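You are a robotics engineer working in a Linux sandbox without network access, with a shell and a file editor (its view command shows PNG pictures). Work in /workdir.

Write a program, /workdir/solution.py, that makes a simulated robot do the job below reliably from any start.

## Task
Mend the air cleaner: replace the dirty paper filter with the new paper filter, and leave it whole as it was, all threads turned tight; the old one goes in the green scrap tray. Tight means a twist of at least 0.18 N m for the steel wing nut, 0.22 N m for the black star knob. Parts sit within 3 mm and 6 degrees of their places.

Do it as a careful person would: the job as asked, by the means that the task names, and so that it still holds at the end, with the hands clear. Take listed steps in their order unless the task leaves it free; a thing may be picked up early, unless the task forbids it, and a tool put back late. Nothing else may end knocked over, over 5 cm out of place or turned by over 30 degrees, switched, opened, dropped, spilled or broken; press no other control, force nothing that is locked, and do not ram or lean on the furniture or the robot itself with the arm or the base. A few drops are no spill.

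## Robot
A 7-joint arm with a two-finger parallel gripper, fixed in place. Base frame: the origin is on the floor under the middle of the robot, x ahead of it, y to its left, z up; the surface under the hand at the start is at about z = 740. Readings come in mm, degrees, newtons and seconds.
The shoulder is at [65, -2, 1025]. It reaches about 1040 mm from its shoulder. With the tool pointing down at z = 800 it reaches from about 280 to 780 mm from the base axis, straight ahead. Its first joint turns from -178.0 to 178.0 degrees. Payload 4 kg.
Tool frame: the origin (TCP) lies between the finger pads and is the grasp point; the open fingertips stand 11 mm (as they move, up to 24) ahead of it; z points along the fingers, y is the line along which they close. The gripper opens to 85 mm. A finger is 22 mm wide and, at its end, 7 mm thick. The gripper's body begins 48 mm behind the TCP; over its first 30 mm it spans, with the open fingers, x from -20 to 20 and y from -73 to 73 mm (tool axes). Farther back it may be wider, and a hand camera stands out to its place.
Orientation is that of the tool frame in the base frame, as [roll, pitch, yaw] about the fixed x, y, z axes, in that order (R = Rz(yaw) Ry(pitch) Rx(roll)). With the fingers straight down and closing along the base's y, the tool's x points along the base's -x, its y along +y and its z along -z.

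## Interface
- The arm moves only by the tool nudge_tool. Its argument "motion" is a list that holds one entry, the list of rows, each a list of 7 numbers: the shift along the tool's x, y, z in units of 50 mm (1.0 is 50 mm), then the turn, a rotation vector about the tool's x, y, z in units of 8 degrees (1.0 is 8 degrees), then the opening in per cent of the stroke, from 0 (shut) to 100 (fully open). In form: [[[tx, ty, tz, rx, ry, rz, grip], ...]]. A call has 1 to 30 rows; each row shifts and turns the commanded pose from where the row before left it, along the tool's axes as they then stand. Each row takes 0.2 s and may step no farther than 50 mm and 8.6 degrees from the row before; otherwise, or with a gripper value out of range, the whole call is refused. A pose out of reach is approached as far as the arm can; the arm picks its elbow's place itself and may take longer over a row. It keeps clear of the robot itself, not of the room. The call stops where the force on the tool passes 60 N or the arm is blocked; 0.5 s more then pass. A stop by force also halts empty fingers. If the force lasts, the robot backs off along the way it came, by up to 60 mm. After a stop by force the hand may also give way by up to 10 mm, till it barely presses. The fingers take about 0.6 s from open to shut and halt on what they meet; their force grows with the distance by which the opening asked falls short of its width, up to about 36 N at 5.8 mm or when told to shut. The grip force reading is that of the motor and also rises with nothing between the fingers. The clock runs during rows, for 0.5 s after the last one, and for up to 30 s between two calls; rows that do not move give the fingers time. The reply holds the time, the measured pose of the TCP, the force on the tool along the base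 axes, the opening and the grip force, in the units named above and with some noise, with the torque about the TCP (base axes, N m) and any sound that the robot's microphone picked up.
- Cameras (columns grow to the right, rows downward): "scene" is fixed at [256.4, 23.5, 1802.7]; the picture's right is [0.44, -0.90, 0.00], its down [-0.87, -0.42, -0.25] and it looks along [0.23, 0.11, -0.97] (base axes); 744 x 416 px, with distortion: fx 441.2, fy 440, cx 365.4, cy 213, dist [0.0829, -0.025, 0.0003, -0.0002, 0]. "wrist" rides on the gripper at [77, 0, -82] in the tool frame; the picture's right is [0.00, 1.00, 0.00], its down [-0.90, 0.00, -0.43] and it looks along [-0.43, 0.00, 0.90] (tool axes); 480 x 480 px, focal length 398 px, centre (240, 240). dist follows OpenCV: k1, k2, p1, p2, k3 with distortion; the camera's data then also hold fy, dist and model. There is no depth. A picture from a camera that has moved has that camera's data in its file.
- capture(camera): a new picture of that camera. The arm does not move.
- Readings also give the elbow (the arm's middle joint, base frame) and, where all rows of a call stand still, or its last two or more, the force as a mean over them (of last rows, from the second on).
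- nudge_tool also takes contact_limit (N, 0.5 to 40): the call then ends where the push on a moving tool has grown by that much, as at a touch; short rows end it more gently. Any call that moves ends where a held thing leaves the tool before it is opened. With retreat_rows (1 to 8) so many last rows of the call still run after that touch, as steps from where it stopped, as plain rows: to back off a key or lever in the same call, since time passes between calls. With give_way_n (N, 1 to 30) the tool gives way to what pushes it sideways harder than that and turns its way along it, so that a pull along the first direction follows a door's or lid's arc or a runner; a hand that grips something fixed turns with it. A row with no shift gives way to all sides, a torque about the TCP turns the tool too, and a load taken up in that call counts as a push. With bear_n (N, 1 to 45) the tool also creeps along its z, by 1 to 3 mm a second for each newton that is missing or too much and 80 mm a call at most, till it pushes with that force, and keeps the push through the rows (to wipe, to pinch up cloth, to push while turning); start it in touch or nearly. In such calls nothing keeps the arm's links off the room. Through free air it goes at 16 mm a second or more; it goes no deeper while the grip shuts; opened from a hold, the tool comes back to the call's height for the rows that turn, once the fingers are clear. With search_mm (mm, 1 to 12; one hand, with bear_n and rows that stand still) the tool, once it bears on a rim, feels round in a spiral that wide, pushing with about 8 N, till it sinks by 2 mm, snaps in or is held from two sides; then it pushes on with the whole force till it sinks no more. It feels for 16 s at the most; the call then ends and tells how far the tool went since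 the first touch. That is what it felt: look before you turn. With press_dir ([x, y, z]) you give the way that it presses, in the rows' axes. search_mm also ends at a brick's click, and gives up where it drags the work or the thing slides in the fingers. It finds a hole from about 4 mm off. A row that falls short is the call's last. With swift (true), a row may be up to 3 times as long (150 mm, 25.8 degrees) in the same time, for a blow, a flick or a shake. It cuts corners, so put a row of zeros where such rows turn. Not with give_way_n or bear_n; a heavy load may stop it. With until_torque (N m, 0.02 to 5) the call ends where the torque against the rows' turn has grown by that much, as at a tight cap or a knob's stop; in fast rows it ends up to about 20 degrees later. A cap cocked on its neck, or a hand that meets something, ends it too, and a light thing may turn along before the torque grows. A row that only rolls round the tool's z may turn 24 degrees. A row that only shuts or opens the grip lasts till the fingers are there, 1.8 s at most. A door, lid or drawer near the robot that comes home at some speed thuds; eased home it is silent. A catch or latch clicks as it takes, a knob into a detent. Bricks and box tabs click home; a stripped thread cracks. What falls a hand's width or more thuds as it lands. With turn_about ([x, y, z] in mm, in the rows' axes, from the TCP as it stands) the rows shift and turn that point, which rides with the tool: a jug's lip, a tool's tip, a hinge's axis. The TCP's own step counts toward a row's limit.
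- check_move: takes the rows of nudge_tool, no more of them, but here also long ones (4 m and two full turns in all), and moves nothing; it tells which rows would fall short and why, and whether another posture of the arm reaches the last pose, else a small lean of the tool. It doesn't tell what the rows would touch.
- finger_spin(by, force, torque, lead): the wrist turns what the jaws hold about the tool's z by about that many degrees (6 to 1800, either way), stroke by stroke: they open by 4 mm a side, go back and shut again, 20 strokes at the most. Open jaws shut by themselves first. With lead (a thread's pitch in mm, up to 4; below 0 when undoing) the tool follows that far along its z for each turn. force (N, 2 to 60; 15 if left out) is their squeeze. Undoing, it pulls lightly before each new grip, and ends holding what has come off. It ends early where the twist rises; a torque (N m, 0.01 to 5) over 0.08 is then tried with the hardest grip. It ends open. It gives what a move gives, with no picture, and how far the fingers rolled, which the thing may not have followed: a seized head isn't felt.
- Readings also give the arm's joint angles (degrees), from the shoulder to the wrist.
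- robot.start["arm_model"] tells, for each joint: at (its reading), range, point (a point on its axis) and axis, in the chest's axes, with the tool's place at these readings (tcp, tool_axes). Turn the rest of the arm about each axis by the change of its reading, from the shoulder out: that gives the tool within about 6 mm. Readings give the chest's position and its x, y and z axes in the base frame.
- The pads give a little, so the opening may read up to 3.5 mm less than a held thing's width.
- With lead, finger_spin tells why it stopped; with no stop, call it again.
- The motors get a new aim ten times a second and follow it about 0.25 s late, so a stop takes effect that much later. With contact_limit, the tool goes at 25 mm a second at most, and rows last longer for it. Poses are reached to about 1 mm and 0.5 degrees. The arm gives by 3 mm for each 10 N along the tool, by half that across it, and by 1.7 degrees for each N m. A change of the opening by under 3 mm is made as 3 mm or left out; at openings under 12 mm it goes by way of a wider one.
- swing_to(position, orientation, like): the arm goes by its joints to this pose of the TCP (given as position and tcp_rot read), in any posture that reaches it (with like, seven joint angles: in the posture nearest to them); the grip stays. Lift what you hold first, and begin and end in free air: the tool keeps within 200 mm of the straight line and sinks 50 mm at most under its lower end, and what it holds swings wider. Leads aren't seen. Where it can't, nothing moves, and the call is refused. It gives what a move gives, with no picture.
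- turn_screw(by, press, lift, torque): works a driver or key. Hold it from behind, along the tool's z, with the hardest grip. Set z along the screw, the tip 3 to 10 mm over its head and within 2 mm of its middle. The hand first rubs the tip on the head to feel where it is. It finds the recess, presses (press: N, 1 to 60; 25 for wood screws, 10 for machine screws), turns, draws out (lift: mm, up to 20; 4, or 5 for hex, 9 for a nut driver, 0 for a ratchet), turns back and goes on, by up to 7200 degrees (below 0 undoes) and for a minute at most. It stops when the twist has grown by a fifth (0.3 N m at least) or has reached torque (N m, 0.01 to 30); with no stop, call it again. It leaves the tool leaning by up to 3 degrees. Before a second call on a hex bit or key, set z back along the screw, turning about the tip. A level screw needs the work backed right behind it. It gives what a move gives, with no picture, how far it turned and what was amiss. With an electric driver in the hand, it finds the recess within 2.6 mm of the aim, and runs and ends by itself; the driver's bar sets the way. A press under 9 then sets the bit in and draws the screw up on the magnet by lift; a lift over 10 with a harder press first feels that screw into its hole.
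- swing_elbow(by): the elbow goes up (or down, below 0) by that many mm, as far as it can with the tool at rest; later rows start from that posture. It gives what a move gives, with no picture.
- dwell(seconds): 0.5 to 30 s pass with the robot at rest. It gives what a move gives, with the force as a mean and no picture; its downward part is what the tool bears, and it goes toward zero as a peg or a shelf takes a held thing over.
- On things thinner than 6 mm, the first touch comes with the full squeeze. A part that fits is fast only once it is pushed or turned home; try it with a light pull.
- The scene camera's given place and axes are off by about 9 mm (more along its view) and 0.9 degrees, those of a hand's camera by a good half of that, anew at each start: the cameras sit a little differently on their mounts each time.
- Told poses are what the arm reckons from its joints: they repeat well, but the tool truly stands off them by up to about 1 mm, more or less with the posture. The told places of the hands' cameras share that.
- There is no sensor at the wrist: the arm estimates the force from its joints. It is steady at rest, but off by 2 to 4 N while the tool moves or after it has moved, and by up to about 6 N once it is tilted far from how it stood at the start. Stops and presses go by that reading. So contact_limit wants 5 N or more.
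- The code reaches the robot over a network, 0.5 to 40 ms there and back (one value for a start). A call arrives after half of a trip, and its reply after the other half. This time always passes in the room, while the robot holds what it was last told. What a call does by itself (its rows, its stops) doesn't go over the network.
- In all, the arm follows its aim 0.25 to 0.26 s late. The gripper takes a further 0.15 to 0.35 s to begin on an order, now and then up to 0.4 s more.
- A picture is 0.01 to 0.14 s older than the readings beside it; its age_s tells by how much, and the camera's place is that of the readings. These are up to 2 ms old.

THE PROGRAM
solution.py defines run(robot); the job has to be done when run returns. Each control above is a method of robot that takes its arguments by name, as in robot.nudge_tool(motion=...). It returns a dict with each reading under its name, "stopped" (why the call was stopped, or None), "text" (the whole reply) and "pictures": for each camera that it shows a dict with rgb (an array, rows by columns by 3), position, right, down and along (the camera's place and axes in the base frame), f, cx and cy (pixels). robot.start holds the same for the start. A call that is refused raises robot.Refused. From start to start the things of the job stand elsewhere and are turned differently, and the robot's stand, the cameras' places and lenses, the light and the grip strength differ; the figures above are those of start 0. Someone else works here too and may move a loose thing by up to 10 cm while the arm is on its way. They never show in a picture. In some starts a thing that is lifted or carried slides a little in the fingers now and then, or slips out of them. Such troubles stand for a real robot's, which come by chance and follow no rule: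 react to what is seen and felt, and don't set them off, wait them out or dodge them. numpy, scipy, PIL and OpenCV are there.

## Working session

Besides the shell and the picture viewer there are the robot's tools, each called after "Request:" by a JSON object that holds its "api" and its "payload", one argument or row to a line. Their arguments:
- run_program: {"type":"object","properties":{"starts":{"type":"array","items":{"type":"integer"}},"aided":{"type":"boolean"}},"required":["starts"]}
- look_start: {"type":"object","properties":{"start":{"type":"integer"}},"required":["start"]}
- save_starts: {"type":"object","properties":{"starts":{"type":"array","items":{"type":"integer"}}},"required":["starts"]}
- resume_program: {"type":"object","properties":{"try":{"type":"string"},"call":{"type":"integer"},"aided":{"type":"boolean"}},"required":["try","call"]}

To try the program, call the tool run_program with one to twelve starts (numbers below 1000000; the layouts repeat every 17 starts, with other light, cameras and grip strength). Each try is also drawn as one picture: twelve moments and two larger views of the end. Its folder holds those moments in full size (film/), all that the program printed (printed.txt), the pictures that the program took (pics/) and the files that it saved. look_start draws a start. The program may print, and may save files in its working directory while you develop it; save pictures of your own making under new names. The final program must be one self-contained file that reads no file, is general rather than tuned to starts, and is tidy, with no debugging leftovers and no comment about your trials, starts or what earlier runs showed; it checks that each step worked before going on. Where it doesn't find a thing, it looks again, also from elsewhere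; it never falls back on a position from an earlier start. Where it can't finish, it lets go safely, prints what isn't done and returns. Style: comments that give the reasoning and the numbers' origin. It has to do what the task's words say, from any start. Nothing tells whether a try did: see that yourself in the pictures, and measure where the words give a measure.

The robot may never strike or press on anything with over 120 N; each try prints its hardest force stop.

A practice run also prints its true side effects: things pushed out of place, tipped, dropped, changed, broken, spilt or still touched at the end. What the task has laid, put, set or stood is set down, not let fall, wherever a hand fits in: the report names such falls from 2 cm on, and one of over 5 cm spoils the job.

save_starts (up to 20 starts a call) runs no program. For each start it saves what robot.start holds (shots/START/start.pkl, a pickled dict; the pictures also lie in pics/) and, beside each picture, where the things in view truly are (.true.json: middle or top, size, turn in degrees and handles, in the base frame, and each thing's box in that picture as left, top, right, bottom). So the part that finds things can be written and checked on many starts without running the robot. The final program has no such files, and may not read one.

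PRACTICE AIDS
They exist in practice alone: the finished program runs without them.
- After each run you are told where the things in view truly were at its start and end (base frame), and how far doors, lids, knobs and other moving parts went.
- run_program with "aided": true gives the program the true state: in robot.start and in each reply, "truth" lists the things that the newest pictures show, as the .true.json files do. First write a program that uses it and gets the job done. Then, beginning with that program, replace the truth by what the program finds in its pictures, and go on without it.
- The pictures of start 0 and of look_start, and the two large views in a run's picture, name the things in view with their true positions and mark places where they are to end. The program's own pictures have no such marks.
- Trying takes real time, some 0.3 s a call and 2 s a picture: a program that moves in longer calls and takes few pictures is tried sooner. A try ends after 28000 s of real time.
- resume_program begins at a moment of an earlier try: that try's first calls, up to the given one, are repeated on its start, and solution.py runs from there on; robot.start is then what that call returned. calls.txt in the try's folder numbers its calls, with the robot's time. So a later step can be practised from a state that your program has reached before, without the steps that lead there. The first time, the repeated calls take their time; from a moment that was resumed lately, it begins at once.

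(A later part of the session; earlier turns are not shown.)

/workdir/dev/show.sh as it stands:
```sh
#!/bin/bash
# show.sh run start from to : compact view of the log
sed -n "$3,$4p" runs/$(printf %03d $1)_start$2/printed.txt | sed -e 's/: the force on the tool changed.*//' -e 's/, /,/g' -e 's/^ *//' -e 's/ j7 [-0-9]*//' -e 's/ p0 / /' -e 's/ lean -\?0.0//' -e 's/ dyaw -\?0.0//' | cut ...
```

```bash
cd /workdir; for s in 0 1 2 3 4 5 6 7 8 9 10 11; do echo "== $s"; grep -n "SLIP\|STILL" runs/018_start$s/printed.txt | sed 's/  */ /g' | cut -c1-170; grep -n "< inspect" runs/018_start$s/printed.txt | grep "1.0\]$" | sed 's/  */ /g' | tr '\n' ';' | cut -c1-600; echo; done
```

```text
== 0
628: < inspect [1.44, 0.2, -0.56, 1.02, 0.87, 1.0];636: < inspect [-1.42, -0.28, 0.41, 0.59, 0.84, 1.0];974: < inspect [-1.15, 0.45, -0.15, -0.83, 0.86, 1.0];981: < inspect [-0.06, 0.34, -0.03, -0.54, 0.88, 1.0];

== 1
762: SLIP [('steel wing nut', [651.0, 110.0, 941.0], [933.0, 949.0], 0)]
764:STILL HELD?
673: < inspect [0.49, 0.66, 7.37, -0.34, 0.79, 1.0];681: < inspect [1.77, -0.77, 0.61, 0.08, 0.86, 1.0];760: < inspect [-1.66, -0.63, -0.4, -6.11, 0.57, 1.0];

== 2
681: SLIP [('yellow foam sleeve', [704.0, 213.0, 858.0], [823.0, 892.0], 14)]
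587: < inspect [1.08, -0.04, -0.0, 0.81, 0.82, 1.0];594: < inspect [-0.03, -0.26, -0.13, 1.14, 0.85, 1.0];598: < inspect [-1.54, 0.07, 0.19, 0.42, 0.82, 1.0];678: < inspect [-0.78, -0.24, 9.11, -2.63, 0.72, 1.0];

== 3
676: SLIP [('yellow foam sleeve', [547.0, 159.0, 855.0], [823.0, 887.0], 11)]
580: < inspect [1.28, -0.26, -0.39, 0.92, 0.83, 1.0];587: < inspect [0.12, 0.04, 0.01, 1.09, 0.8, 1.0];591: < inspect [-1.61, 0.08, 0.66, 0.37, 0.88, 1.0];670: < inspect [1.38, -0.05, 2.3, -0.9, 0.64, 1.0];

== 4
582: < inspect [0.96, 0.01, 0.22, 0.59, 0.88, 1.0];589: < inspect [0.25, -0.24, -0.41, 1.15, 0.8, 1.0];593: < inspect [-0.93, -0.26, 0.11, 0.35, 0.85, 1.0];672: < inspect [0.09, 0.09, 6.14, 0.39, 0.91, 1.0];692: < inspect [-0.25, 0.0, 1.75, 0.17, 0.85, 1.0];

== 5
682: < inspect [1.74, 0.26, 0.24, -0.05, 0.64, 1.0];768: < inspect [0.74, 0.75, 0.89, 0.72, 0.77, 1.0];

== 6
684: SLIP [('yellow foam sleeve', [601.0, 210.0, 820.0], [794.0, 845.0], 0)]
197: < inspect [2.17, 0.38, -1.53, 2.73, 0.87, 1.0];201: < inspect [-2.75, 0.79, 2.67, -0.29, 0.81, 1.0];590: < inspect [1.46, 0.09, -0.45, 0.69, 0.79, 1.0];594: < inspect [-1.49, 0.13, 0.79, -0.11, 0.85, 1.0];673: < inspect [-2.34, 0.77, 1.78, -2.5, 0.75, 1.0];

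== 7
711: SLIP [('yellow foam sleeve', [551.0, 110.0, 867.0], [841.0, 894.0], 1)]

== 8
687: SLIP [('yellow foam sleeve', [547.0, 115.0, 863.0], [829.0, 897.0], 12)]
684: < inspect [-1.62, 0.13, 7.84, -2.97, 0.67, 1.0];

== 9
720: SLIP [('yellow foam sleeve', [601.0, 109.0, 820.0], [794.0, 845.0], 0)]
247: < inspect [-0.94, 0.42, -0.21, 0.02, 0.72, 1.0];714: < inspect [-1.28, 0.77, 5.88, -1.93, 0.76, 1.0];

== 10
691: SLIP [('yellow foam sleeve', [652.0, 202.0, 861.0], [826.0, 896.0], 19)]
443: < inspect [-0.23, 0.46, 2.41, 0.71, 0.82, 1.0];452: < inspect [-0.36, 0.04, 0.28, -1.36, 0.79, 1.0];456: < inspect [-0.38, 0.36, 0.08, -1.54, 0.83, 1.0];595: < inspect [-0.44, 0.33, 4.87, -0.04, 0.84, 1.0];

== 11
685: SLIP [('yellow foam sleeve', [422.0, -30.0, 811.0], [785.0, 837.0], 0)]
739: < inspect [-2.56, -0.24, 2.3, -2.61, 0.74, 1.0];768: < inspect [-0.05, 0.1, 0.02, -1.32, 0.5, 1.0];
```

```bash
cd /workdir && for s in 2 3 8 10; do echo "== $s"; n=$(grep -n "put_on foam" runs/018_start$s/printed.txt | head -1 | cut -d: -f1); m=$(tail -n +$n runs/018_start$s/printed.txt | grep -n "close_on" | head -1 | cut -d: -f1); dev/show.sh 18 $s $((n+m-2)) $((n+m+28)) | grep -v "choose_hand\|^> inspect\|^< close_on True\|^< sink True\|inspected" | cut -c1-170; done
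```

```text
== 2
#84 find FOAM [510.1,-9.5,740.3] yaw -19.4 dtool [0.01,0.33,0.0] S 0.90 T [510.0,-10.0] z740.0 y-109.0 t0
> close_on foam sleeve  t=622
. [510.3,-9.2,803.0] y-184.4 e [0.1,-0.0,0.2] 0.0 F [2.8,0.1,1.4] Tz -0.01 w 53.5 2.5  n1 
< inspect [-3.86,-0.38,3.08,-1.36,0.73,0.0]
. [510.2,-9.3,976.6] y-184.4 e [0.0,-0.1,-1.0] 0.0 F [1.6,0.6,1.1] Tz -0.14 w 53.1 1.4 H[-0.1,-0.2,41.6] t0 y-109.0 n7 
. [700.6,210.9,977.0] y-161.8 e [0.0,0.8,-0.6] 0.0 F [-1.0,-0.3,1.0] Tz -0.05 w 52.7 0.2 H[0.6,0.0,45.0] t0 y-87.0 n12 
< inspect [-0.78,-0.24,9.11,-2.63,0.72,1.0]
. [700.9,210.3,983.2] y-161.8 e [0.0,0.0,0.0] 0.0 F [1.2,0.4,-2.1] Tz -0.17 w 55.6 0.1 H[4.0,-1.6,125.2] t14 y-88.0 n1 STOP in row 1: the held thing left the tool; the co
SLIP [('yellow foam sleeve',[704.0,213.0,858.0],[823.0,892.0],14)]
> retrieve foam sleeve t=630
. [700.9,210.1,984.2] y-161.8 e [0.0,-0.2,1.0] 0.0 F [0.5,0.0,-1.7] Tz -0.13 w 75.6 0.0  n1 
. [700.3,209.7,1010.4] y-161.8 e [-0.6,-0.6,0.1] 0.0 F [0.6,0.5,0.9] Tz -0.02 w 75.6 0.2  n1 
. [700.3,209.7,1010.4] y-161.8 e [-0.6,-0.6,0.1] 0.0 F [0.7,0.4,1.0] Tz 0.0 w 75.6 0.0  n1 
. [571.6,121.2,1140.7] y-166.6 p-25 e [-0.7,-0.4,0.4] 0.1 F [2.0,1.5,3.1] Tz -0.01 w 75.6 0.0  n6 
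. [549.7,-199.4,1140.8] y-202.2 p-25 e [0.0,0.7,0.5] -0.0 F [-0.2,-0.1,-0.5] Tz 0.09 w 75.6 0.0  n9 
. [421.4,405.6,1141.1] y-131.6 p-25 e [0.6,-0.7,0.8] 0.1 F [2.0,1.0,2.0] Tz 0.12 w 75.6 0.1  n16 
> spot  foam sleeve  t=645
#88 find FOAM [736.8,240.2,740.3] yaw -0.0 dtool [138.45,-78.02,65.72] S 0.42 T [704.0,213.0] z823.0 y-87.0 t14
#89 find FOAM [688.2,-323.7,740.3] yaw -0.0 dtool [126.57,61.82,59.13] S 0.07 
#90 find FOAM [445.5,431.8,740.3] yaw 0.0 dtool [0.0,0.0,0.0] S 0.00 
. [344.0,241.0,1140.7] y-139.7 p-25 e [-0.0,0.2,0.4] 0.2 F [1.0,0.2,2.8] Tz 0.08 w 75.6 0.0  n5 
#91 find FOAM [748.6,207.8,740.3] yaw -0.0 dtool [226.69,287.45,105.69] S 0.31 T [704.0,213.0] z823.0 y-87.0 t14
. [414.0,-73.4,1140.5] y-191.6 p-25 e [0.4,-0.5,0.2] 0.0 F [-0.4,0.3,0.7] Tz 0.06 w 75.6 0.0  n9 
#92 find FOAM [672.6,-325.6,740.3] yaw -0.0 dtool [243.61,193.7,112.92] S 0.20 
. [634.4,296.3,1140.7] y-152.7 p-25 e [-0.0,0.4,0.4] 0.0 F [1.3,1.3,0.3] Tz -0.01 w 75.6 0.0  n11 
#93 find FOAM [718.6,187.0,740.3] yaw -0.0 dtool [-9.71,135.38,-4.29] S 0.45 T [704.0,213.0] z823.0 y-87.0 t14
== 3
#84 find FOAM [449.7,380.3,739.8] yaw 26.2 dtool [-0.17,0.02,-0.0] S 0.92 T [450.0,381.0] z740.0 y-61.0 t0
> close_on foam sleeve  t=605
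. [450.1,380.6,802.1] y-138.8 e [0.3,0.2,-0.2] -0.3 F [0.1,-0.3,-0.2] Tz 0.34 w 53.5 2.3  n1 
< inspect [-4.71,0.07,3.3,-2.09,0.77,0.0]
. [449.6,380.9,977.4] y-138.8 e [-0.2,0.5,0.7] -0.2 F [0.6,-0.5,-1.3] Tz -0.11 w 53.5 2.0 H[0.4,0.2,37.4] t0 y-62.0 n7 
. [550.1,159.7,976.8] y-161.9 e [0.0,-0.4,0.1] -0.0 F [-0.5,-1.6,0.2] Tz 0.04 w 53.5 1.2 H[1.2,0.1,38.8] t0 y-85.0 n10 
< inspect [1.38,-0.05,2.3,-0.9,0.64,1.0]
. [549.0,159.7,976.7] y-161.9 e [0.2,0.0,-0.3] 0.1 F [-0.2,-1.7,0.1] Tz 0.07 w 53.5 0.8 H[0.3,-0.3,39.7] t0 y-85.0 n1 
> slide 52.5 t=612
. [549.0,159.7,976.6] y-161.9 e [0.2,0.0,-0.4] 0.1 F [-0.2,-1.7,-0.1] Tz 0.09 w 53.3 1.7 H[0.3,-0.3,39.6] t0 y-85.0 n1 
. [548.3,159.4,915.8] y-161.8 e [0.0,0.0,0.0] 0.0 F [2.0,-0.4,1.0] Tz 0.08 w 53.3 0.1 H[-1.0,-0.0,60.8] t11 y-89.0 n81 co=6.0 STOP in row 12: the held thing left the tool
SLIP [('yellow foam sleeve',[547.0,159.0,855.0],[823.0,887.0],11)]
> retrieve foam sleeve t=622
. [548.3,159.3,915.7] y-161.8 e [0.0,-0.1,-0.1] 0.0 F [2.1,-0.4,1.1] Tz 0.09 w 76.1 0.1  n1 
. [548.0,159.3,1010.8] y-161.8 e [-0.3,-0.1,1.0] -0.0 F [0.2,0.8,0.0] Tz -0.13 w 76.1 0.2  n3 
. [548.3,159.2,1010.4] y-161.8 e [0.0,-0.2,0.6] 0.0 F [0.3,0.7,0.2] Tz -0.13 w 76.1 0.1  n1 
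. [572.7,121.4,1139.8] y-166.6 p-25 e [0.5,-0.2,0.0] 0.0 F [0.5,-2.5,0.3] Tz 0.24 w 76.1 0.0  n4 
. [549.6,-200.5,1139.6] y-202.2 p-25 e [-0.1,-0.4,-0.1] 0.2 F [0.1,-0.7,0.4] Tz 0.07 w 76.1 0.1  n9 
. [420.6,406.8,1139.2] y-131.6 p-25 e [-0.2,0.4,-0.6] 0.2 F [0.4,0.0,0.8] Tz 0.15 w 76.1 0.0  n16 
> spot  foam sleeve  t=632
#88 find FOAM [524.2,163.4,739.8] yaw 0.0 dtool [-71.27,-49.37,-32.61] S 0.62 T [547.0,159.0] z823.0 y-89.0 t11
#89 find FOAM [588.1,-213.7,739.8] yaw 0.0 dtool [0.0,0.0,0.0] S 0.00 
#90 find FOAM [445.2,439.2,739.8] yaw 0.0 dtool [0.0,0.0,0.0] S 0.00 T [547.0,159.0] z823.0 y-89.0 t11
> install foam sleeve t=632
> put_on foam sleeve t=632
> pick foam sleeve t=632
== 8
#85 find FOAM [620.0,-180.1,739.3] yaw -30.5 dtool [-0.28,0.48,-0.0] S 0.89 T [621.0,-180.0] z740.0 y-121.0 t0
> close_on foam sleeve  t=596
. [620.5,-180.2,802.2] y-195.5 e [0.0,-0.5,0.4] -0.0 F [-1.2,-0.4,3.1] Tz 0.16 w 53.2 2.3  n1 
< inspect [-3.03,-0.35,2.41,-1.71,0.77,0.0]
. [619.7,-179.7,977.2] y-195.5 e [-0.8,-0.0,0.4] -0.0 F [-0.3,-0.3,-1.5] Tz -0.05 w 53.2 1.1 H[0.4,0.3,39.2] t0 y-120.0 n8 
. [549.9,110.1,976.9] y-167.4 e [-0.4,0.1,0.1] -0.2 F [-1.2,-1.7,0.0] Tz -0.13 w 53.2 1.9 H[0.0,0.0,42.9] t0 y-93.0 n12 
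< inspect [-1.62,0.13,7.84,-2.97,0.67,1.0]
. [551.7,110.5,982.4] y-167.4 p-0 e [0.0,0.0,0.0] 0.0 F [-1.9,-0.8,-0.6] Tz -0.07 w 55.6 0.1 H[-4.0,-5.4,119.4] t12 y-92.0 n1 STOP in row 1: the held thing left the tool;
SLIP [('yellow foam sleeve',[547.0,115.0,863.0],[829.0,897.0],12)]
> retrieve foam sleeve t=604
. [551.7,110.5,982.4] y-167.4 p-0 e [0.0,0.0,0.0] 0.0 F [-1.8,-0.8,-0.6] Tz -0.08 w 75.7 0.0  n1 
. [551.8,110.5,1010.0] y-167.4 p-0 e [0.1,-0.0,0.7] 0.0 F [-1.9,-0.1,-2.2] Tz -0.09 w 75.7 0.1  n1 
. [551.7,110.5,1009.7] y-167.4 e [-0.0,-0.0,0.4] 0.0 F [-2.0,0.0,-2.2] Tz -0.09 w 75.7 0.1  n1 
. [572.3,121.2,1139.5] y-166.7 p-25 e [0.1,-0.4,0.2] -0.0 F [-2.2,-0.2,-1.5] Tz -0.16 w 75.7 0.1  n4 
. [549.6,-199.9,1139.3] y-202.2 p-25 e [-0.1,0.2,-0.0] -0.2 F [-2.0,1.2,-1.1] Tz -0.17 w 75.7 0.1  n9 
. [420.9,407.4,1138.6] y-131.6 p-25 e [0.1,1.0,-0.7] 0.1 F [-1.7,0.2,-2.0] Tz -0.17 w 75.7 0.0  n16 
> spot  foam sleeve  t=614
#89 find FOAM [529.4,111.8,739.3] yaw -0.0 dtool [-67.83,-6.49,-31.48] S 0.49 T [547.0,115.0] z829.0 y-92.0 t13
#90 find FOAM [576.0,-216.6,739.3] yaw 0.0 dtool [0.0,0.0,0.0] S 0.00 
#91 find FOAM [445.6,427.1,739.3] yaw 0.0 dtool [0.0,0.0,0.0] S 0.00 
. [344.1,240.8,1139.9] y-139.7 p-25 e [0.1,-0.1,0.6] 0.1 F [-1.0,0.6,-2.1] Tz 0.01 w 75.7 0.1  n5 
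#92 find FOAM [587.7,82.2,739.3] yaw 0.0 dtool [47.79,272.91,20.85] S 0.43 T [547.0,115.0] z829.0 y-92.0 t13
. [413.8,-73.4,1139.3] y-191.7 p-25 e [0.2,-0.5,-0.0] 0.2 F [-1.9,0.9,-1.2] Tz -0.12 w 75.7 0.1  n9 
#93 find FOAM [568.6,172.2,739.3] yaw -0.0 dtool [65.73,-276.46,30.31] S 0.38 T [547.0,115.0] z829.0 y-92.0 t13
. [634.2,296.6,1139.4] y-152.8 p-25 e [-0.2,0.7,0.1] 0.1 F [-2.4,-0.8,-1.7] Tz -0.01 w 75.7 0.0  n11 
#94 find FOAM [513.4,69.4,739.3] yaw -0.0 dtool [-220.38,140.82,-101.59] S 0.33 T [547.0,115.0] z829.0 y-92.0 t13
== 10
#84 find FOAM [420.2,280.3,739.7] yaw 18.2 dtool [0.21,-0.19,0.0] S 0.92 T [421.0,280.0] z740.0 y-72.0 t0
> close_on foam sleeve  t=612
. [420.5,280.7,802.7] y-146.8 e [0.5,0.7,0.5] -0.2 F [1.0,0.5,4.3] Tz 0.22 w 47.1 7.0  n1 
. [420.3,280.1,801.7] y-146.8 e [0.3,0.1,-0.5] -0.1 F [2.0,-0.2,0.6] Tz 0.17 w 75.6 0.0  n1 
< close_on False
. [420.1,279.5,959.3] y-146.8 e [0.1,-0.5,-0.4] -0.1 F [0.5,0.1,-1.0] Tz 0.0 w 75.6 0.0  n7 
. [419.9,279.6,959.8] y-146.8 e [-0.1,-0.4,0.1] -0.1 F [0.6,0.2,-0.7] Tz 0.02 w 75.6 0.1  n1 
> locate foam sleeve  t=617
#85 find FOAM [420.2,280.3,739.7] yaw 18.2 dtool [0.24,-0.14,0.0] S 0.78 T [421.0,280.0] z740.0 y-72.0 t0
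. [420.7,280.3,835.0] y-146.8 e [0.5,0.0,-0.7] -0.1 F [0.1,0.5,0.8] Tz 0.21 w 75.6 0.3  n4 
> locate foam sleeve  t=618
#86 find FOAM [420.1,280.4,739.7] yaw 18.2 dtool [0.02,-0.19,0.0] S 0.83 T [421.0,280.0] z740.0 y-72.0 t0
. [419.7,280.4,821.9] y-146.8 e [-0.4,-0.1,-0.8] -0.1 F [-0.2,-0.1,0.1] Tz 0.1 w 75.6 0.1  n1 
> sink [420.1,280.4,802.2] t=619
. [420.7,279.9,801.8] y-146.8 e [0.6,-0.6,-0.4] -0.1 F [0.1,0.7,0.5] Tz 0.0 w 75.6 0.1  n7 co=6.0 
#87 find FOAM [420.2,280.4,739.7] yaw 18.2 dtool [0.04,0.05,-0.0] S 0.92 T [421.0,280.0] z740.0 y-72.0 t0
> close_on foam sleeve  t=621
. [420.6,281.1,802.2] y-146.8 e [0.5,0.6,0.0] -0.1 F [0.2,0.7,0.5] Tz -0.04 w 53.2 2.3  n1 
< inspect [-4.46,-0.23,3.45,-1.79,0.78,0.0]
. [420.2,280.3,976.9] y-146.8 e [0.1,-0.1,0.1] -0.1 F [2.1,0.3,1.2] Tz 0.16 w 53.2 1.4 H[-0.4,0.1,38.9] t0 y-72.0 n7 
. [650.9,209.9,976.4] y-160.5 p-0 e [0.0,0.0,0.0] 0.0 F [-0.4,0.5,0.3] Tz 0.2 w 55.7 0.0 H[-1.8,7.6,115.4] t19 y-85.0 n10 STOP in row 10: the held thing left the tool; th
SLIP [('yellow foam sleeve',[652.0,202.0,861.0],[826.0,896.0],19)]
> retrieve foam sleeve t=627
. [650.7,209.6,976.6] y-160.5 p-0 e [-0.2,-0.3,0.2] -0.0 F [-0.6,0.9,0.2] Tz 0.16 w 75.6 0.1  n1 
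. [650.7,210.0,1010.4] y-160.5 p-0 e [-0.2,0.1,0.7] -0.0 F [0.4,0.5,-0.7] Tz 0.16 w 75.6 0.1  n1 
```

```bash
cd /workdir && ls && ls runs dev dev/src && wc -l dev/src/* && cat dev/src/a_vision.py
```

```text
dev
pics
runs
shots
solution.py
start0
dev:
build.sh
col.py
dims.py
dims2.py
dims3.py
dims4.py
drift.py
final.py
geo.py
lib0.py
lib1.py
mont.py
p.json
p2.json
pic.sh
show.sh
src
t_vis.py
tail.sh
x_round.py
zoom.py

dev/src:
a_vision.py
b_parts.py
c_arm.py
d_bench.py
e_job.py
z_dev.py

runs:
002_start0
003_start0
004_start0
005_start0
006_start0
007_start0
008_start0
009_start0
010_start0
011_start0
012_start0
012_start7
013_start2
013_start5
013_start7
014_start0
014_start10
014_start2
015_start0
015_start10
015_start2
016_start0
016_start1
016_start10
016_start2
016_start5
016_start6
017_start6
018_start0
018_start1
018_start10
018_start11
018_start2
018_start3
018_start4
018_start5
018_start6
018_start7
018_start8
018_start9
  446 dev/src/a_vision.py
   42 dev/src/b_parts.py
  136 dev/src/c_arm.py
   83 dev/src/d_bench.py
  514 dev/src/e_job.py
   90 dev/src/z_dev.py
 1311 total
"""Replace the paper filter of the air cleaner.

The cleaner is a stack on one upright stud: paper filter, foam sleeve, retainer,
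wing nut, cover, star knob. It is stripped from the top, each part being stood on a
free patch of the bench, and built up again around the new filter.

All places come from the wrist camera, by fitting the parts' outlines to the edges in
its pictures. The parts have only about 0.5 mm of play on the stud, so the camera's
mount is first calibrated on the cleaner itself, and each part is looked at again
before it is gripped, in the hand, and after it is let go.

Units are mm, degrees, N and N m. Heights of parts count from the bench top.
"""
from dataclasses import dataclass
from functools import cached_property

import cv2
import numpy as np
from scipy.spatial.transform import Rotation

UP = np.array([0.0, 0.0, 1.0])


# ---------------------------------------------------------------- geometry

def rotation(vector):
    """The matrix of a rotation vector given in degrees."""
    return Rotation.from_rotvec(vector, degrees=True).as_matrix()


def tool_axes(yaw, pitch=0.0):
    """Fingers down. At yaw 0 the camera is on the -x side and the jaws close along y;
    pitch swings the fingertips away from the camera's side."""
    return rotation([0, 0, yaw]) @ rotation([0, -pitch, 0]) @ np.diag([-1.0, 1.0, -1.0])


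def bearing(vector):
    return float(np.degrees(np.arctan2(vector[1], vector[0])))


def polar(radius, degrees):
    angle = np.radians(degrees)
    return np.stack([radius * np.cos(angle), radius * np.sin(angle)], -1)


def nearest(angle, period, to):
    """The one of angle + k * period that lies nearest to `to`."""
    return angle + period * round((to - angle) / period)


def unit(vectors):
    return vectors / np.maximum(np.linalg.norm(vectors, axis=-1, keepdims=True), 1e-9)


def apart(a, b):
    """Horizontal distance."""
    return float(np.hypot(a[0] - b[0], a[1] - b[1]))


def grid(reach, step):
    """Horizontal offsets that fill a square."""
    ticks = step * np.arange(-round(reach / step), round(reach / step) + 1)
    x, y = np.meshgrid(ticks, ticks)
    return np.c_[x.ravel(), y.ravel(), np.zeros(x.size)]


def fingertip(opening):
    """How far the fingertips stand ahead of the TCP; they swing forward as they shut."""
    return float(np.interp(opening, [17, 30, 42, 55, 68, 85], [24.1, 23.6, 22.3, 20.2, 16.7, 10.9]))


# ---------------------------------------------------------------- shapes

def trace(corners, spacing=3.0):
    """Points along a polyline, each with its direction: rows of six numbers."""
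    rows = []
    for a, b in zip(np.array(corners, float), np.array(corners, float)[1:]):
        count = max(1, round(np.linalg.norm(b - a) / spacing))
        rows += [[*(a + (b - a) * (i + 0.5) / count), *unit(b - a)] for i in range(count)]
    return np.array(rows)


def ring(radius, height):
    angles = np.linspace(0, 360, int(np.clip(2 * radius, 16, 56)), endpoint=False)
    return np.c_[polar(radius, angles), 0 * angles + height, polar(1, angles + 90), 0 * angles]


class Shape:
    """A body of revolution about z, with its origin in the middle of its foot.

    profile: (radius, height) from the foot upward; rings: the circles that show as edges;
    skin: circles on the surface that has the given colour; period: the turn after which
    the shape looks the same (0 if it is round).
    """
    period = 0

    def __init__(self, profile, rings, colour=None, skin=()):
        self.profile = np.array(profile, float)
        self.lines = np.vstack([ring(*circle) for circle in rings])
        self.colour = colour
        self.skin = np.vstack([ring(*circle)[::3, :3] for circle in skin]) if colour else None
        self.radius, self.height = self.profile.max(0)

    def contains(self, points):
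        radius = np.interp(points[..., 2], self.profile[:, 1], self.profile[:, 0], 0, 0)
        return np.hypot(points[..., 0], points[..., 1]) < radius - 0.3

    def seen(self, points, eye):
        """Which points the body itself does not hide."""
        steps = np.arange(1.0, 1.5 * self.height + 10, 1.5)
        rays = points[:, None] + unit(eye - points)[:, None] * steps[:, None]
        return ~self.contains(rays).any(1)

    def outline(self, eye):
        """The edges that depend on the eye: the two sides of each tall upright wall."""
        rows = [np.zeros((0, 6))]
        off_axis = np.hypot(eye[0], eye[1])
        for (r, low), (r_above, high) in zip(self.profile, self.profile[1:]):
            if r == r_above and high - low > 30 and off_axis > r + 5:
                for side in (-1, 1):
                    x, y = polar(r, bearing(eye) + side * np.degrees(np.arccos(r / off_axis)))
                    rows.append(trace([(x, y, low + 3), (x, y, high - 3)], 5))
        return np.vstack(rows)

    def edges(self, eye):
        rows = np.vstack([self.lines, self.outline(eye)])
        return rows[self.seen(rows[:, :3], eye)]


class Knob(Shape):
    """Six lobes, one of them along x, from 6.3 to 19.3 mm above the foot of a round hub."""
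    period = 60

    def __init__(self):
        super().__init__([(17, 0), (17, 20)], [(17, 20)], "grey", [(4, 20), (10, 20)])
        self.lines = np.zeros((0, 6))

    @staticmethod
    def star(degrees):
        angle = np.radians(6 * degrees)
        return 15.1 + 2.26 * np.cos(angle) - 0.17 * np.cos(2 * angle) - 0.1 * np.cos(3 * angle)

    def contains(self, points):
        x, y, z = np.moveaxis(points, -1, 0)
        inside = np.hypot(x, y) < self.star(np.degrees(np.arctan2(y, x))) - 0.3
        return inside & (z > 6.6) & (z < 19.0)

    def outline(self, eye):
        """The upper rim where the wall faces away from the eye, the lower one elsewhere."""
        angles = np.arange(0.0, 360.0, 4.0)
        rim = polar(self.star(angles), angles)
        along = unit(polar(self.star(angles + 0.1), angles + 0.1) - rim)
        facing = ((eye[:2] - rim) * along[:, ::-1] * [1, -1]).sum(1) > 0
        rows = np.c_[rim, np.where(facing, 6.3, 19.3), along, 0 * angles]
        behind = rows[:, None, :3] - unit(eye - rows[:, :3])[:, None] * np.arange(1.0, 20.0)[:, None]
        return rows[~self.contains(behind).any(1)]


class WingNut(Shape):
    """A conical hub with two wings, 2.8 mm thick, along x."""
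    period = 180
    WING = np.array([(7.4, 10.0), (9.4, 14.6), (13.5, 16.1), (17.3, 15.1), (18.4, 12.0)])

    def __init__(self):
        super().__init__([(8.4, 0), (7.35, 9.3)], [(8.4, 0), (7.35, 9.3), (4.15, 9.3)])
        self.radius, self.height = self.WING.max(0)
        crests = [trace([(end * x, side, z) for x, z in self.WING], 1.5)
                  for end in (-1, 1) for side in (-1.4, 1.4)]
        tips = [trace([(end * 18.4, -1.4, 12), (end * 18.4, 1.4, 12)], 1.4) for end in (-1, 1)]
        self.lines = np.vstack([self.lines, *crests, *tips])

    def contains(self, points):
        x, y, z = np.moveaxis(points, -1, 0)
        crest = np.interp(abs(x), self.WING[:, 0], self.WING[:, 1], 0, 0)
        return super().contains(points) | ((abs(y) < 1.2) & (z < crest - 0.3) & (z > abs(x) - 9.5))


class Cleaner(Shape):
    """The assembled cleaner: its dish and cover on a plate of 79 x 123 x 6 mm."""
    period = 180

    def __init__(self):
        super().__init__(
            [(20, 0), (21, 45.9), (40, 46), (40, 56), (36.2, 56.1), (36.2, 131.5), (33.15, 137.85),
             (21.2, 140.8), (21.2, 152.4), (19.7, 154), (15, 154.1), (17, 174)],
            [(40, 46), (33.15, 137.85), (19.7, 154)], "red", [(28, 139.5), (35, 135), (36.2, 122)])

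    def outline(self, eye):
        """Of a side of the plate that faces the eye, the lower edge is the outline."""
        corners = np.array([(1, 1), (-1, 1), (-1, -1), (1, -1), (1, 1)]) * [39.6, 61.4]
        rows = [super().outline(eye)]
        for a, b in zip(corners, corners[1:]):
            z = 0 if (eye[:2] - (a + b) / 2) @ (a + b) > 0 else 6
            rows.append(trace([(*a, z), (*b, z)], 6))
        return np.vstack(rows)


class Tray(Shape):
    """An open box whose rim is 127 x 117 mm, 35 mm up."""
    period = 180

    def __init__(self):
        super().__init__([(82, 0), (82, 35)], [(82, 35)], "green", [(20, 4), (38, 4), (54, 30)])
        sides = [[(-52, 58.5 * s, 34), (52, 58.5 * s, 34)] for s in (-1, 1)]
        sides += [[(63.5 * s, -47, 34), (63.5 * s, 47, 34)] for s in (-1, 1)]
        self.lines = np.vstack([trace(side, 6) for side in sides])

    def contains(self, points):
        return np.zeros(points.shape[:-1], bool)

    def outline(self, eye):
        return np.zeros((0, 6))


def paper_filter(colour):
    return Shape([(29.1, 0), (29.1, 3.9), (21, 4), (21.1, 51.8), (22.2, 51.9), (22.2, 54.5), (20.75, 56)],
                 [(29.1, 3.9), (22.2, 51.9), (20.75, 56), (4.5, 56)], colour, [(10, 56), (17, 56), (26, 4)])


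# ---------------------------------------------------------------- pictures

@dataclass
class Pose:
    """Where a shape stands: the middle of its foot, its turn about its own axis, and the
    tilt of that axis as a rotation vector. `score` is the share of its edges that showed."""
    foot: np.ndarray
    yaw: float = 0.0
    tilt: tuple = (0.0, 0.0, 0.0)
    score: float = 0.0

    @cached_property
    def axes(self):
        return rotation(self.tilt) @ rotation([0, 0, self.yaw])

    def to_base(self, points):
        return points @ self.axes.T + self.foot

    def to_own(self, points):
        return (points - self.foot) @ self.axes


class Camera:
    """What is learnt about the wrist camera during a run."""

    def __init__(self):
        self.mount = np.zeros(6)    # its true shift and turn from the told place, in its own axes
        self.margin = 7.0           # how well the fingers' place in the picture is known
        self.wood = None            # the bench's chroma, against which the colour cast is taken out


class Picture:
    def __init__(self, reading, camera):
        data = reading["pictures"]["wrist"]
        self.camera = camera
        self.rgb = np.asarray(data["rgb"], np.float32)
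        self.smooth = cv2.GaussianBlur(self.rgb, (0, 0), 0.8)
        self.size = np.array(self.rgb.shape[1::-1])
        self.focal, self.centre = data["f"], np.array([data["cx"], data["cy"]]) - 0.5
        self.told_eye = np.array(data["position"], float)
        self.told_axes = np.array([data["right"], data["down"], data["along"]], float).T
        self.tcp = np.array(reading["position"], float)
        self.tool = Rotation.from_euler("xyz", reading["tcp_rot"], degrees=True).as_matrix()
        self.opening = reading["gripper_width"]
        self.covered = self.finger_mask()

    @property
    def eye(self):
        return self.told_eye + self.told_axes @ self.camera.mount[:3]

    def project(self, points):
        local = (points - self.eye) @ (self.told_axes @ rotation(self.camera.mount[3:]))
        return local[..., :2] / np.maximum(local[..., 2:], 1.0) * self.focal + self.centre

    def hull(self, points):
        mask = np.zeros(self.rgb.shape[:2], np.uint8)
        pixels = np.clip(self.project(points), -5000, 5000).astype(np.int32)
        return cv2.fillConvexPoly(mask, cv2.convexHull(pixels), 1) > 0

    def finger_mask(self):
        """Each finger as two boxes, pad and links; the picture's border counts as covered too."""
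        mask = np.ones(self.rgb.shape[:2], bool)
        mask[3:-3, 3:-3] = False
        half, tip, m = self.opening / 2, fingertip(self.opening), self.camera.margin
        boxes = [((-11 - m, 11 + m), (half - m, half + 14 + m), (tip + m, tip - 40)),
                 ((-18 - m, 18 + m), (half + 5 - m, 80), (tip - 24 + m, -45))]
        for side in (-1, 1):
            for xs, ys, zs in boxes:
                corners = np.array([(x, side * y, z) for x in xs for y in ys for z in zs])
                mask |= self.hull(corners @ self.tool.T + self.tcp)
        return mask

    def index(self, pixels):
        """Rows and columns of the pixels; what lies outside lands on the covered border."""
        whole = np.clip(np.rint(pixels), 0, self.size - 1).astype(int)
        return whole[..., 1], whole[..., 0]

    @cached_property
    def chroma(self):
        """log(red / green) and log(blue / green), which a shadow leaves nearly unchanged."""
        logs = np.log(cv2.GaussianBlur(self.rgb, (0, 0), 1.5) + 4)
        return logs[..., ::2] - logs[..., 1:2]

    @cached_property
    def colours(self):
        """Against the wood, red parts read about (1, 0), the foam (0, -1), the tray
        (-0.5, -0.05) and anything grey (-0.2, 0.18); the limits lie about half way."""
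        red, blue = np.moveaxis(self.chroma - self.camera.wood, -1, 0)
        green = (red < -0.28) & (red + blue < -0.25)
        return {"red": red > 0.25,
                "yellow": (blue < -0.35) & (abs(red) < 0.25),
                "green": green,
                "grey": (blue - red > 0.16) & (blue < 0.45) & ~green,
                "wood": (abs(blue - red) < 0.2) & (abs(blue + red) < 0.14)}

    @cached_property
    def gradient(self):
        return [cv2.Sobel(self.smooth, cv2.CV_32F, *order) / 8 for order in ((1, 0), (0, 1))]

    @cached_property
    def grain(self):
        """The slope that counts as an edge: well over the median, which is noise and wood grain."""
        return max(2.5, 2.5 * float(np.median(np.linalg.norm(self.gradient[0][::4, ::4], axis=2))))

    @cached_property
    def edge_maps(self):
        """For eight directions of the normal: how clear an edge lies within two pixels."""
        dx, dy = self.gradient
        xx, xy, yy = (dx * dx).sum(2), (dx * dy).sum(2), (dy * dy).sum(2)
        slopes = [np.sqrt(np.maximum(c * c * xx + 2 * c * s * xy + s * s * yy, 0))
                  for c, s in polar(1, np.arange(8) * 22.5).astype(np.float32)]
        maps = []
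        for k in range(8):
            excess = np.maximum(slopes[k] - 1.5 * slopes[k - 4] - self.grain / 2, 0)
            clear = cv2.dilate(excess / (excess + 2 * self.grain), np.ones((3, 3), np.uint8))
            maps.append(np.where(self.covered, 0.2, cv2.GaussianBlur(clear, (0, 0), 0.8)))
        return np.array(maps, np.float32)

    def drawn(self, shape, pose):
        """The shape's visible edge points, their pixels and their normals in the picture."""
        rows = shape.edges(pose.to_own(self.eye))
        pixels = self.project(pose.to_base(rows[:, :3]))
        along = unit(self.project(pose.to_base(rows[:, :3] + 0.1 * rows[:, 3:])) - pixels)
        return rows[:, :3], pixels, along[:, ::-1] * [-1, 1]

    def match(self, shape, pose, reach):
        """For each edge point, the best edge within `reach` pixels along its normal:
        points, edge pixels, normals, weights (0 where there is none)."""
        points, pixels, normals = self.drawn(shape, pose)
        free = ~self.covered[self.index(pixels)]
        points, pixels, normals = points[free], pixels[free], normals[free]
        if not len(points):
            return points, pixels, normals, np.zeros(0)
        steps = np.arange(-reach - 0.5, reach + 0.6, 0.5)
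        probes = (pixels[:, None] + normals[:, None] * steps[:, None]).astype(np.float32)
        dx, dy = (cv2.remap(g, probes, None, cv2.INTER_CUBIC) for g in self.gradient)
        nx, ny = normals.T[:, :, None, None]
        across = np.linalg.norm(dx * nx + dy * ny, axis=2)
        along = np.linalg.norm(dx * ny - dy * nx, axis=2)[:, 1:-1]
        before, slope, after = across[:, :-2], across[:, 1:-1], across[:, 2:]
        peak = (slope >= before) & (slope > after) & (slope > self.grain) & (slope > 1.4 * along)
        strength = peak * slope / (slope + 3 * self.grain)
        best = np.arange(len(points)), np.argmax(strength * np.exp(-0.5 * (steps[1:-1] / reach) ** 2), 1)
        bend = np.minimum(before - 2 * slope + after, -1e-6)[best]
        shift = steps[1:-1][best[1]] + peak[best] * 0.25 * (before - after)[best] / bend
        return points, pixels + normals * shift[:, None], normals, strength[best]

    def score(self, shape, pose):
        """The share of the shape's edge points that have an edge within about a pixel.
        Hidden points count a little, so that a mere corner of the shape cannot score well."""
        weights = self.match(shape, pose, 1.0)[3]
        hidden = len(shape.edges(pose.to_own(self.eye))) - len(weights)
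        return float((weights > 0).sum() / max(len(weights) + 0.3 * hidden, 1))

    def coloured(self, shape, pose, offsets=np.zeros((1, 3))):
        """The share of the shape's skin that has its colour, for each offset of the pose."""
        if not shape.colour:
            return np.ones(len(offsets))
        skin = pose.to_base(shape.skin[shape.seen(shape.skin, pose.to_own(self.eye))])
        where = self.index(self.project(skin + offsets[:, None]))
        return np.where(self.covered[where], 0.25, self.colours[shape.colour][where]).mean(1)

    def search(self, shape, around, reach, yaws=None):
        """The likeliest poses of the shape within `reach` of a pose, best first.
        The area is cut into tiles, within which the shape is seen from much the same side."""
        if yaws is None:
            yaws = around.yaw + np.arange(0, max(shape.period, 1), 7.5)
        half = min(reach, 25)
        step = 2.5 * np.linalg.norm(around.foot + shape.height * UP - self.eye) / self.focal
        offsets, found = grid(half, min(step, 3.0)), []
        for tile in grid(reach - half, 2 * half):
            middle = Pose(around.foot + tile, tilt=around.tilt)
            pixel = self.project(middle.foot + shape.height / 2 * UP)
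            if (abs(pixel - self.centre) > 0.6 * self.size).any():
                continue
            colour = self.coloured(shape, middle, offsets)
            likely = colour > 0.35
            for yaw in yaws if likely.any() else ():
                pose = Pose(middle.foot, yaw, around.tilt)
                points, _, normals = self.drawn(shape, pose)
                bins = np.rint(np.arctan2(normals[:, 1], normals[:, 0]) * 8 / np.pi).astype(int) % 8
                where = self.index(self.project(pose.to_base(points) + offsets[likely, None]))
                scores = self.edge_maps[(bins, *where)].mean(1) * np.sqrt(colour[likely])
                best = np.argmax(scores)
                found.append(Pose(pose.foot + offsets[likely][best], yaw, around.tilt, scores[best]))
        return sorted(found, key=lambda pose: -pose.score)

    def refine(self, shape, pose, height=0.01, lean=0.01, sideways=5.0):
        """Fit the pose to the edges. The arguments say how far it may be off, in height, in
        tilt about the jaws' closing line (the only way a held part can tip) and sideways."""
        def posed(x):
            tilt = pose.tilt + x[4] * self.tool[:, 1]
            return [(self, shape, Pose(pose.foot + x[:3], pose.yaw + x[3], tilt))]
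        x = fit(posed, np.zeros(5), [sideways, sideways, height, 10 if shape.period else 0.01, lean])
        fitted = posed(x)[0][2]
        fitted.score = self.score(shape, fitted) * min(1.0, self.coloured(shape, fitted)[0] / 0.5)
        return fitted

    def find(self, shape, around, reach, yaws=None, **freedom):
        """The best fitting pose near `around`; its score tells whether it is the real thing."""
        fits = [self.refine(shape, pose, **freedom) for pose in self.search(shape, around, reach, yaws)[:3]]
        return max(fits, key=lambda pose: pose.score, default=Pose(around.foot))


def fit(posed, start, spread, reaches=(4, 3, 2, 1.5)):
    """Robust Gauss-Newton fit of parameters x, where posed(x) lists (picture, shape, pose).
    `spread` is how far each parameter is expected to lie from `start`."""
    x, prior = np.array(start, float), 0.25 / np.square(spread)
    for reach in reaches:
        matches = [picture.match(shape, pose, reach) for picture, shape, pose in posed(x)]
        strength = np.concatenate([match[3] for match in matches])

        def misses(values):
            return np.concatenate([
                ((picture.project(pose.to_base(points)) - pixels) * normals).sum(1)
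                for (picture, _, pose), (points, pixels, normals, _) in zip(posed(values), matches)])

        first = misses(x)
        slopes = np.array([(misses(x + 0.01 * e) - first) / 0.01 for e in np.eye(len(x))]).T
        step = np.zeros(len(x))
        for _ in range(4):
            weights = strength / (1 + (2.5 * (first + slopes @ step) / reach) ** 2)
            step = -np.linalg.solve(slopes.T @ (weights[:, None] * slopes) + np.diag(prior),
                                    slopes.T @ (weights * first) + prior * (x - start))
        x = x + step
    posed(x)
    return x
```

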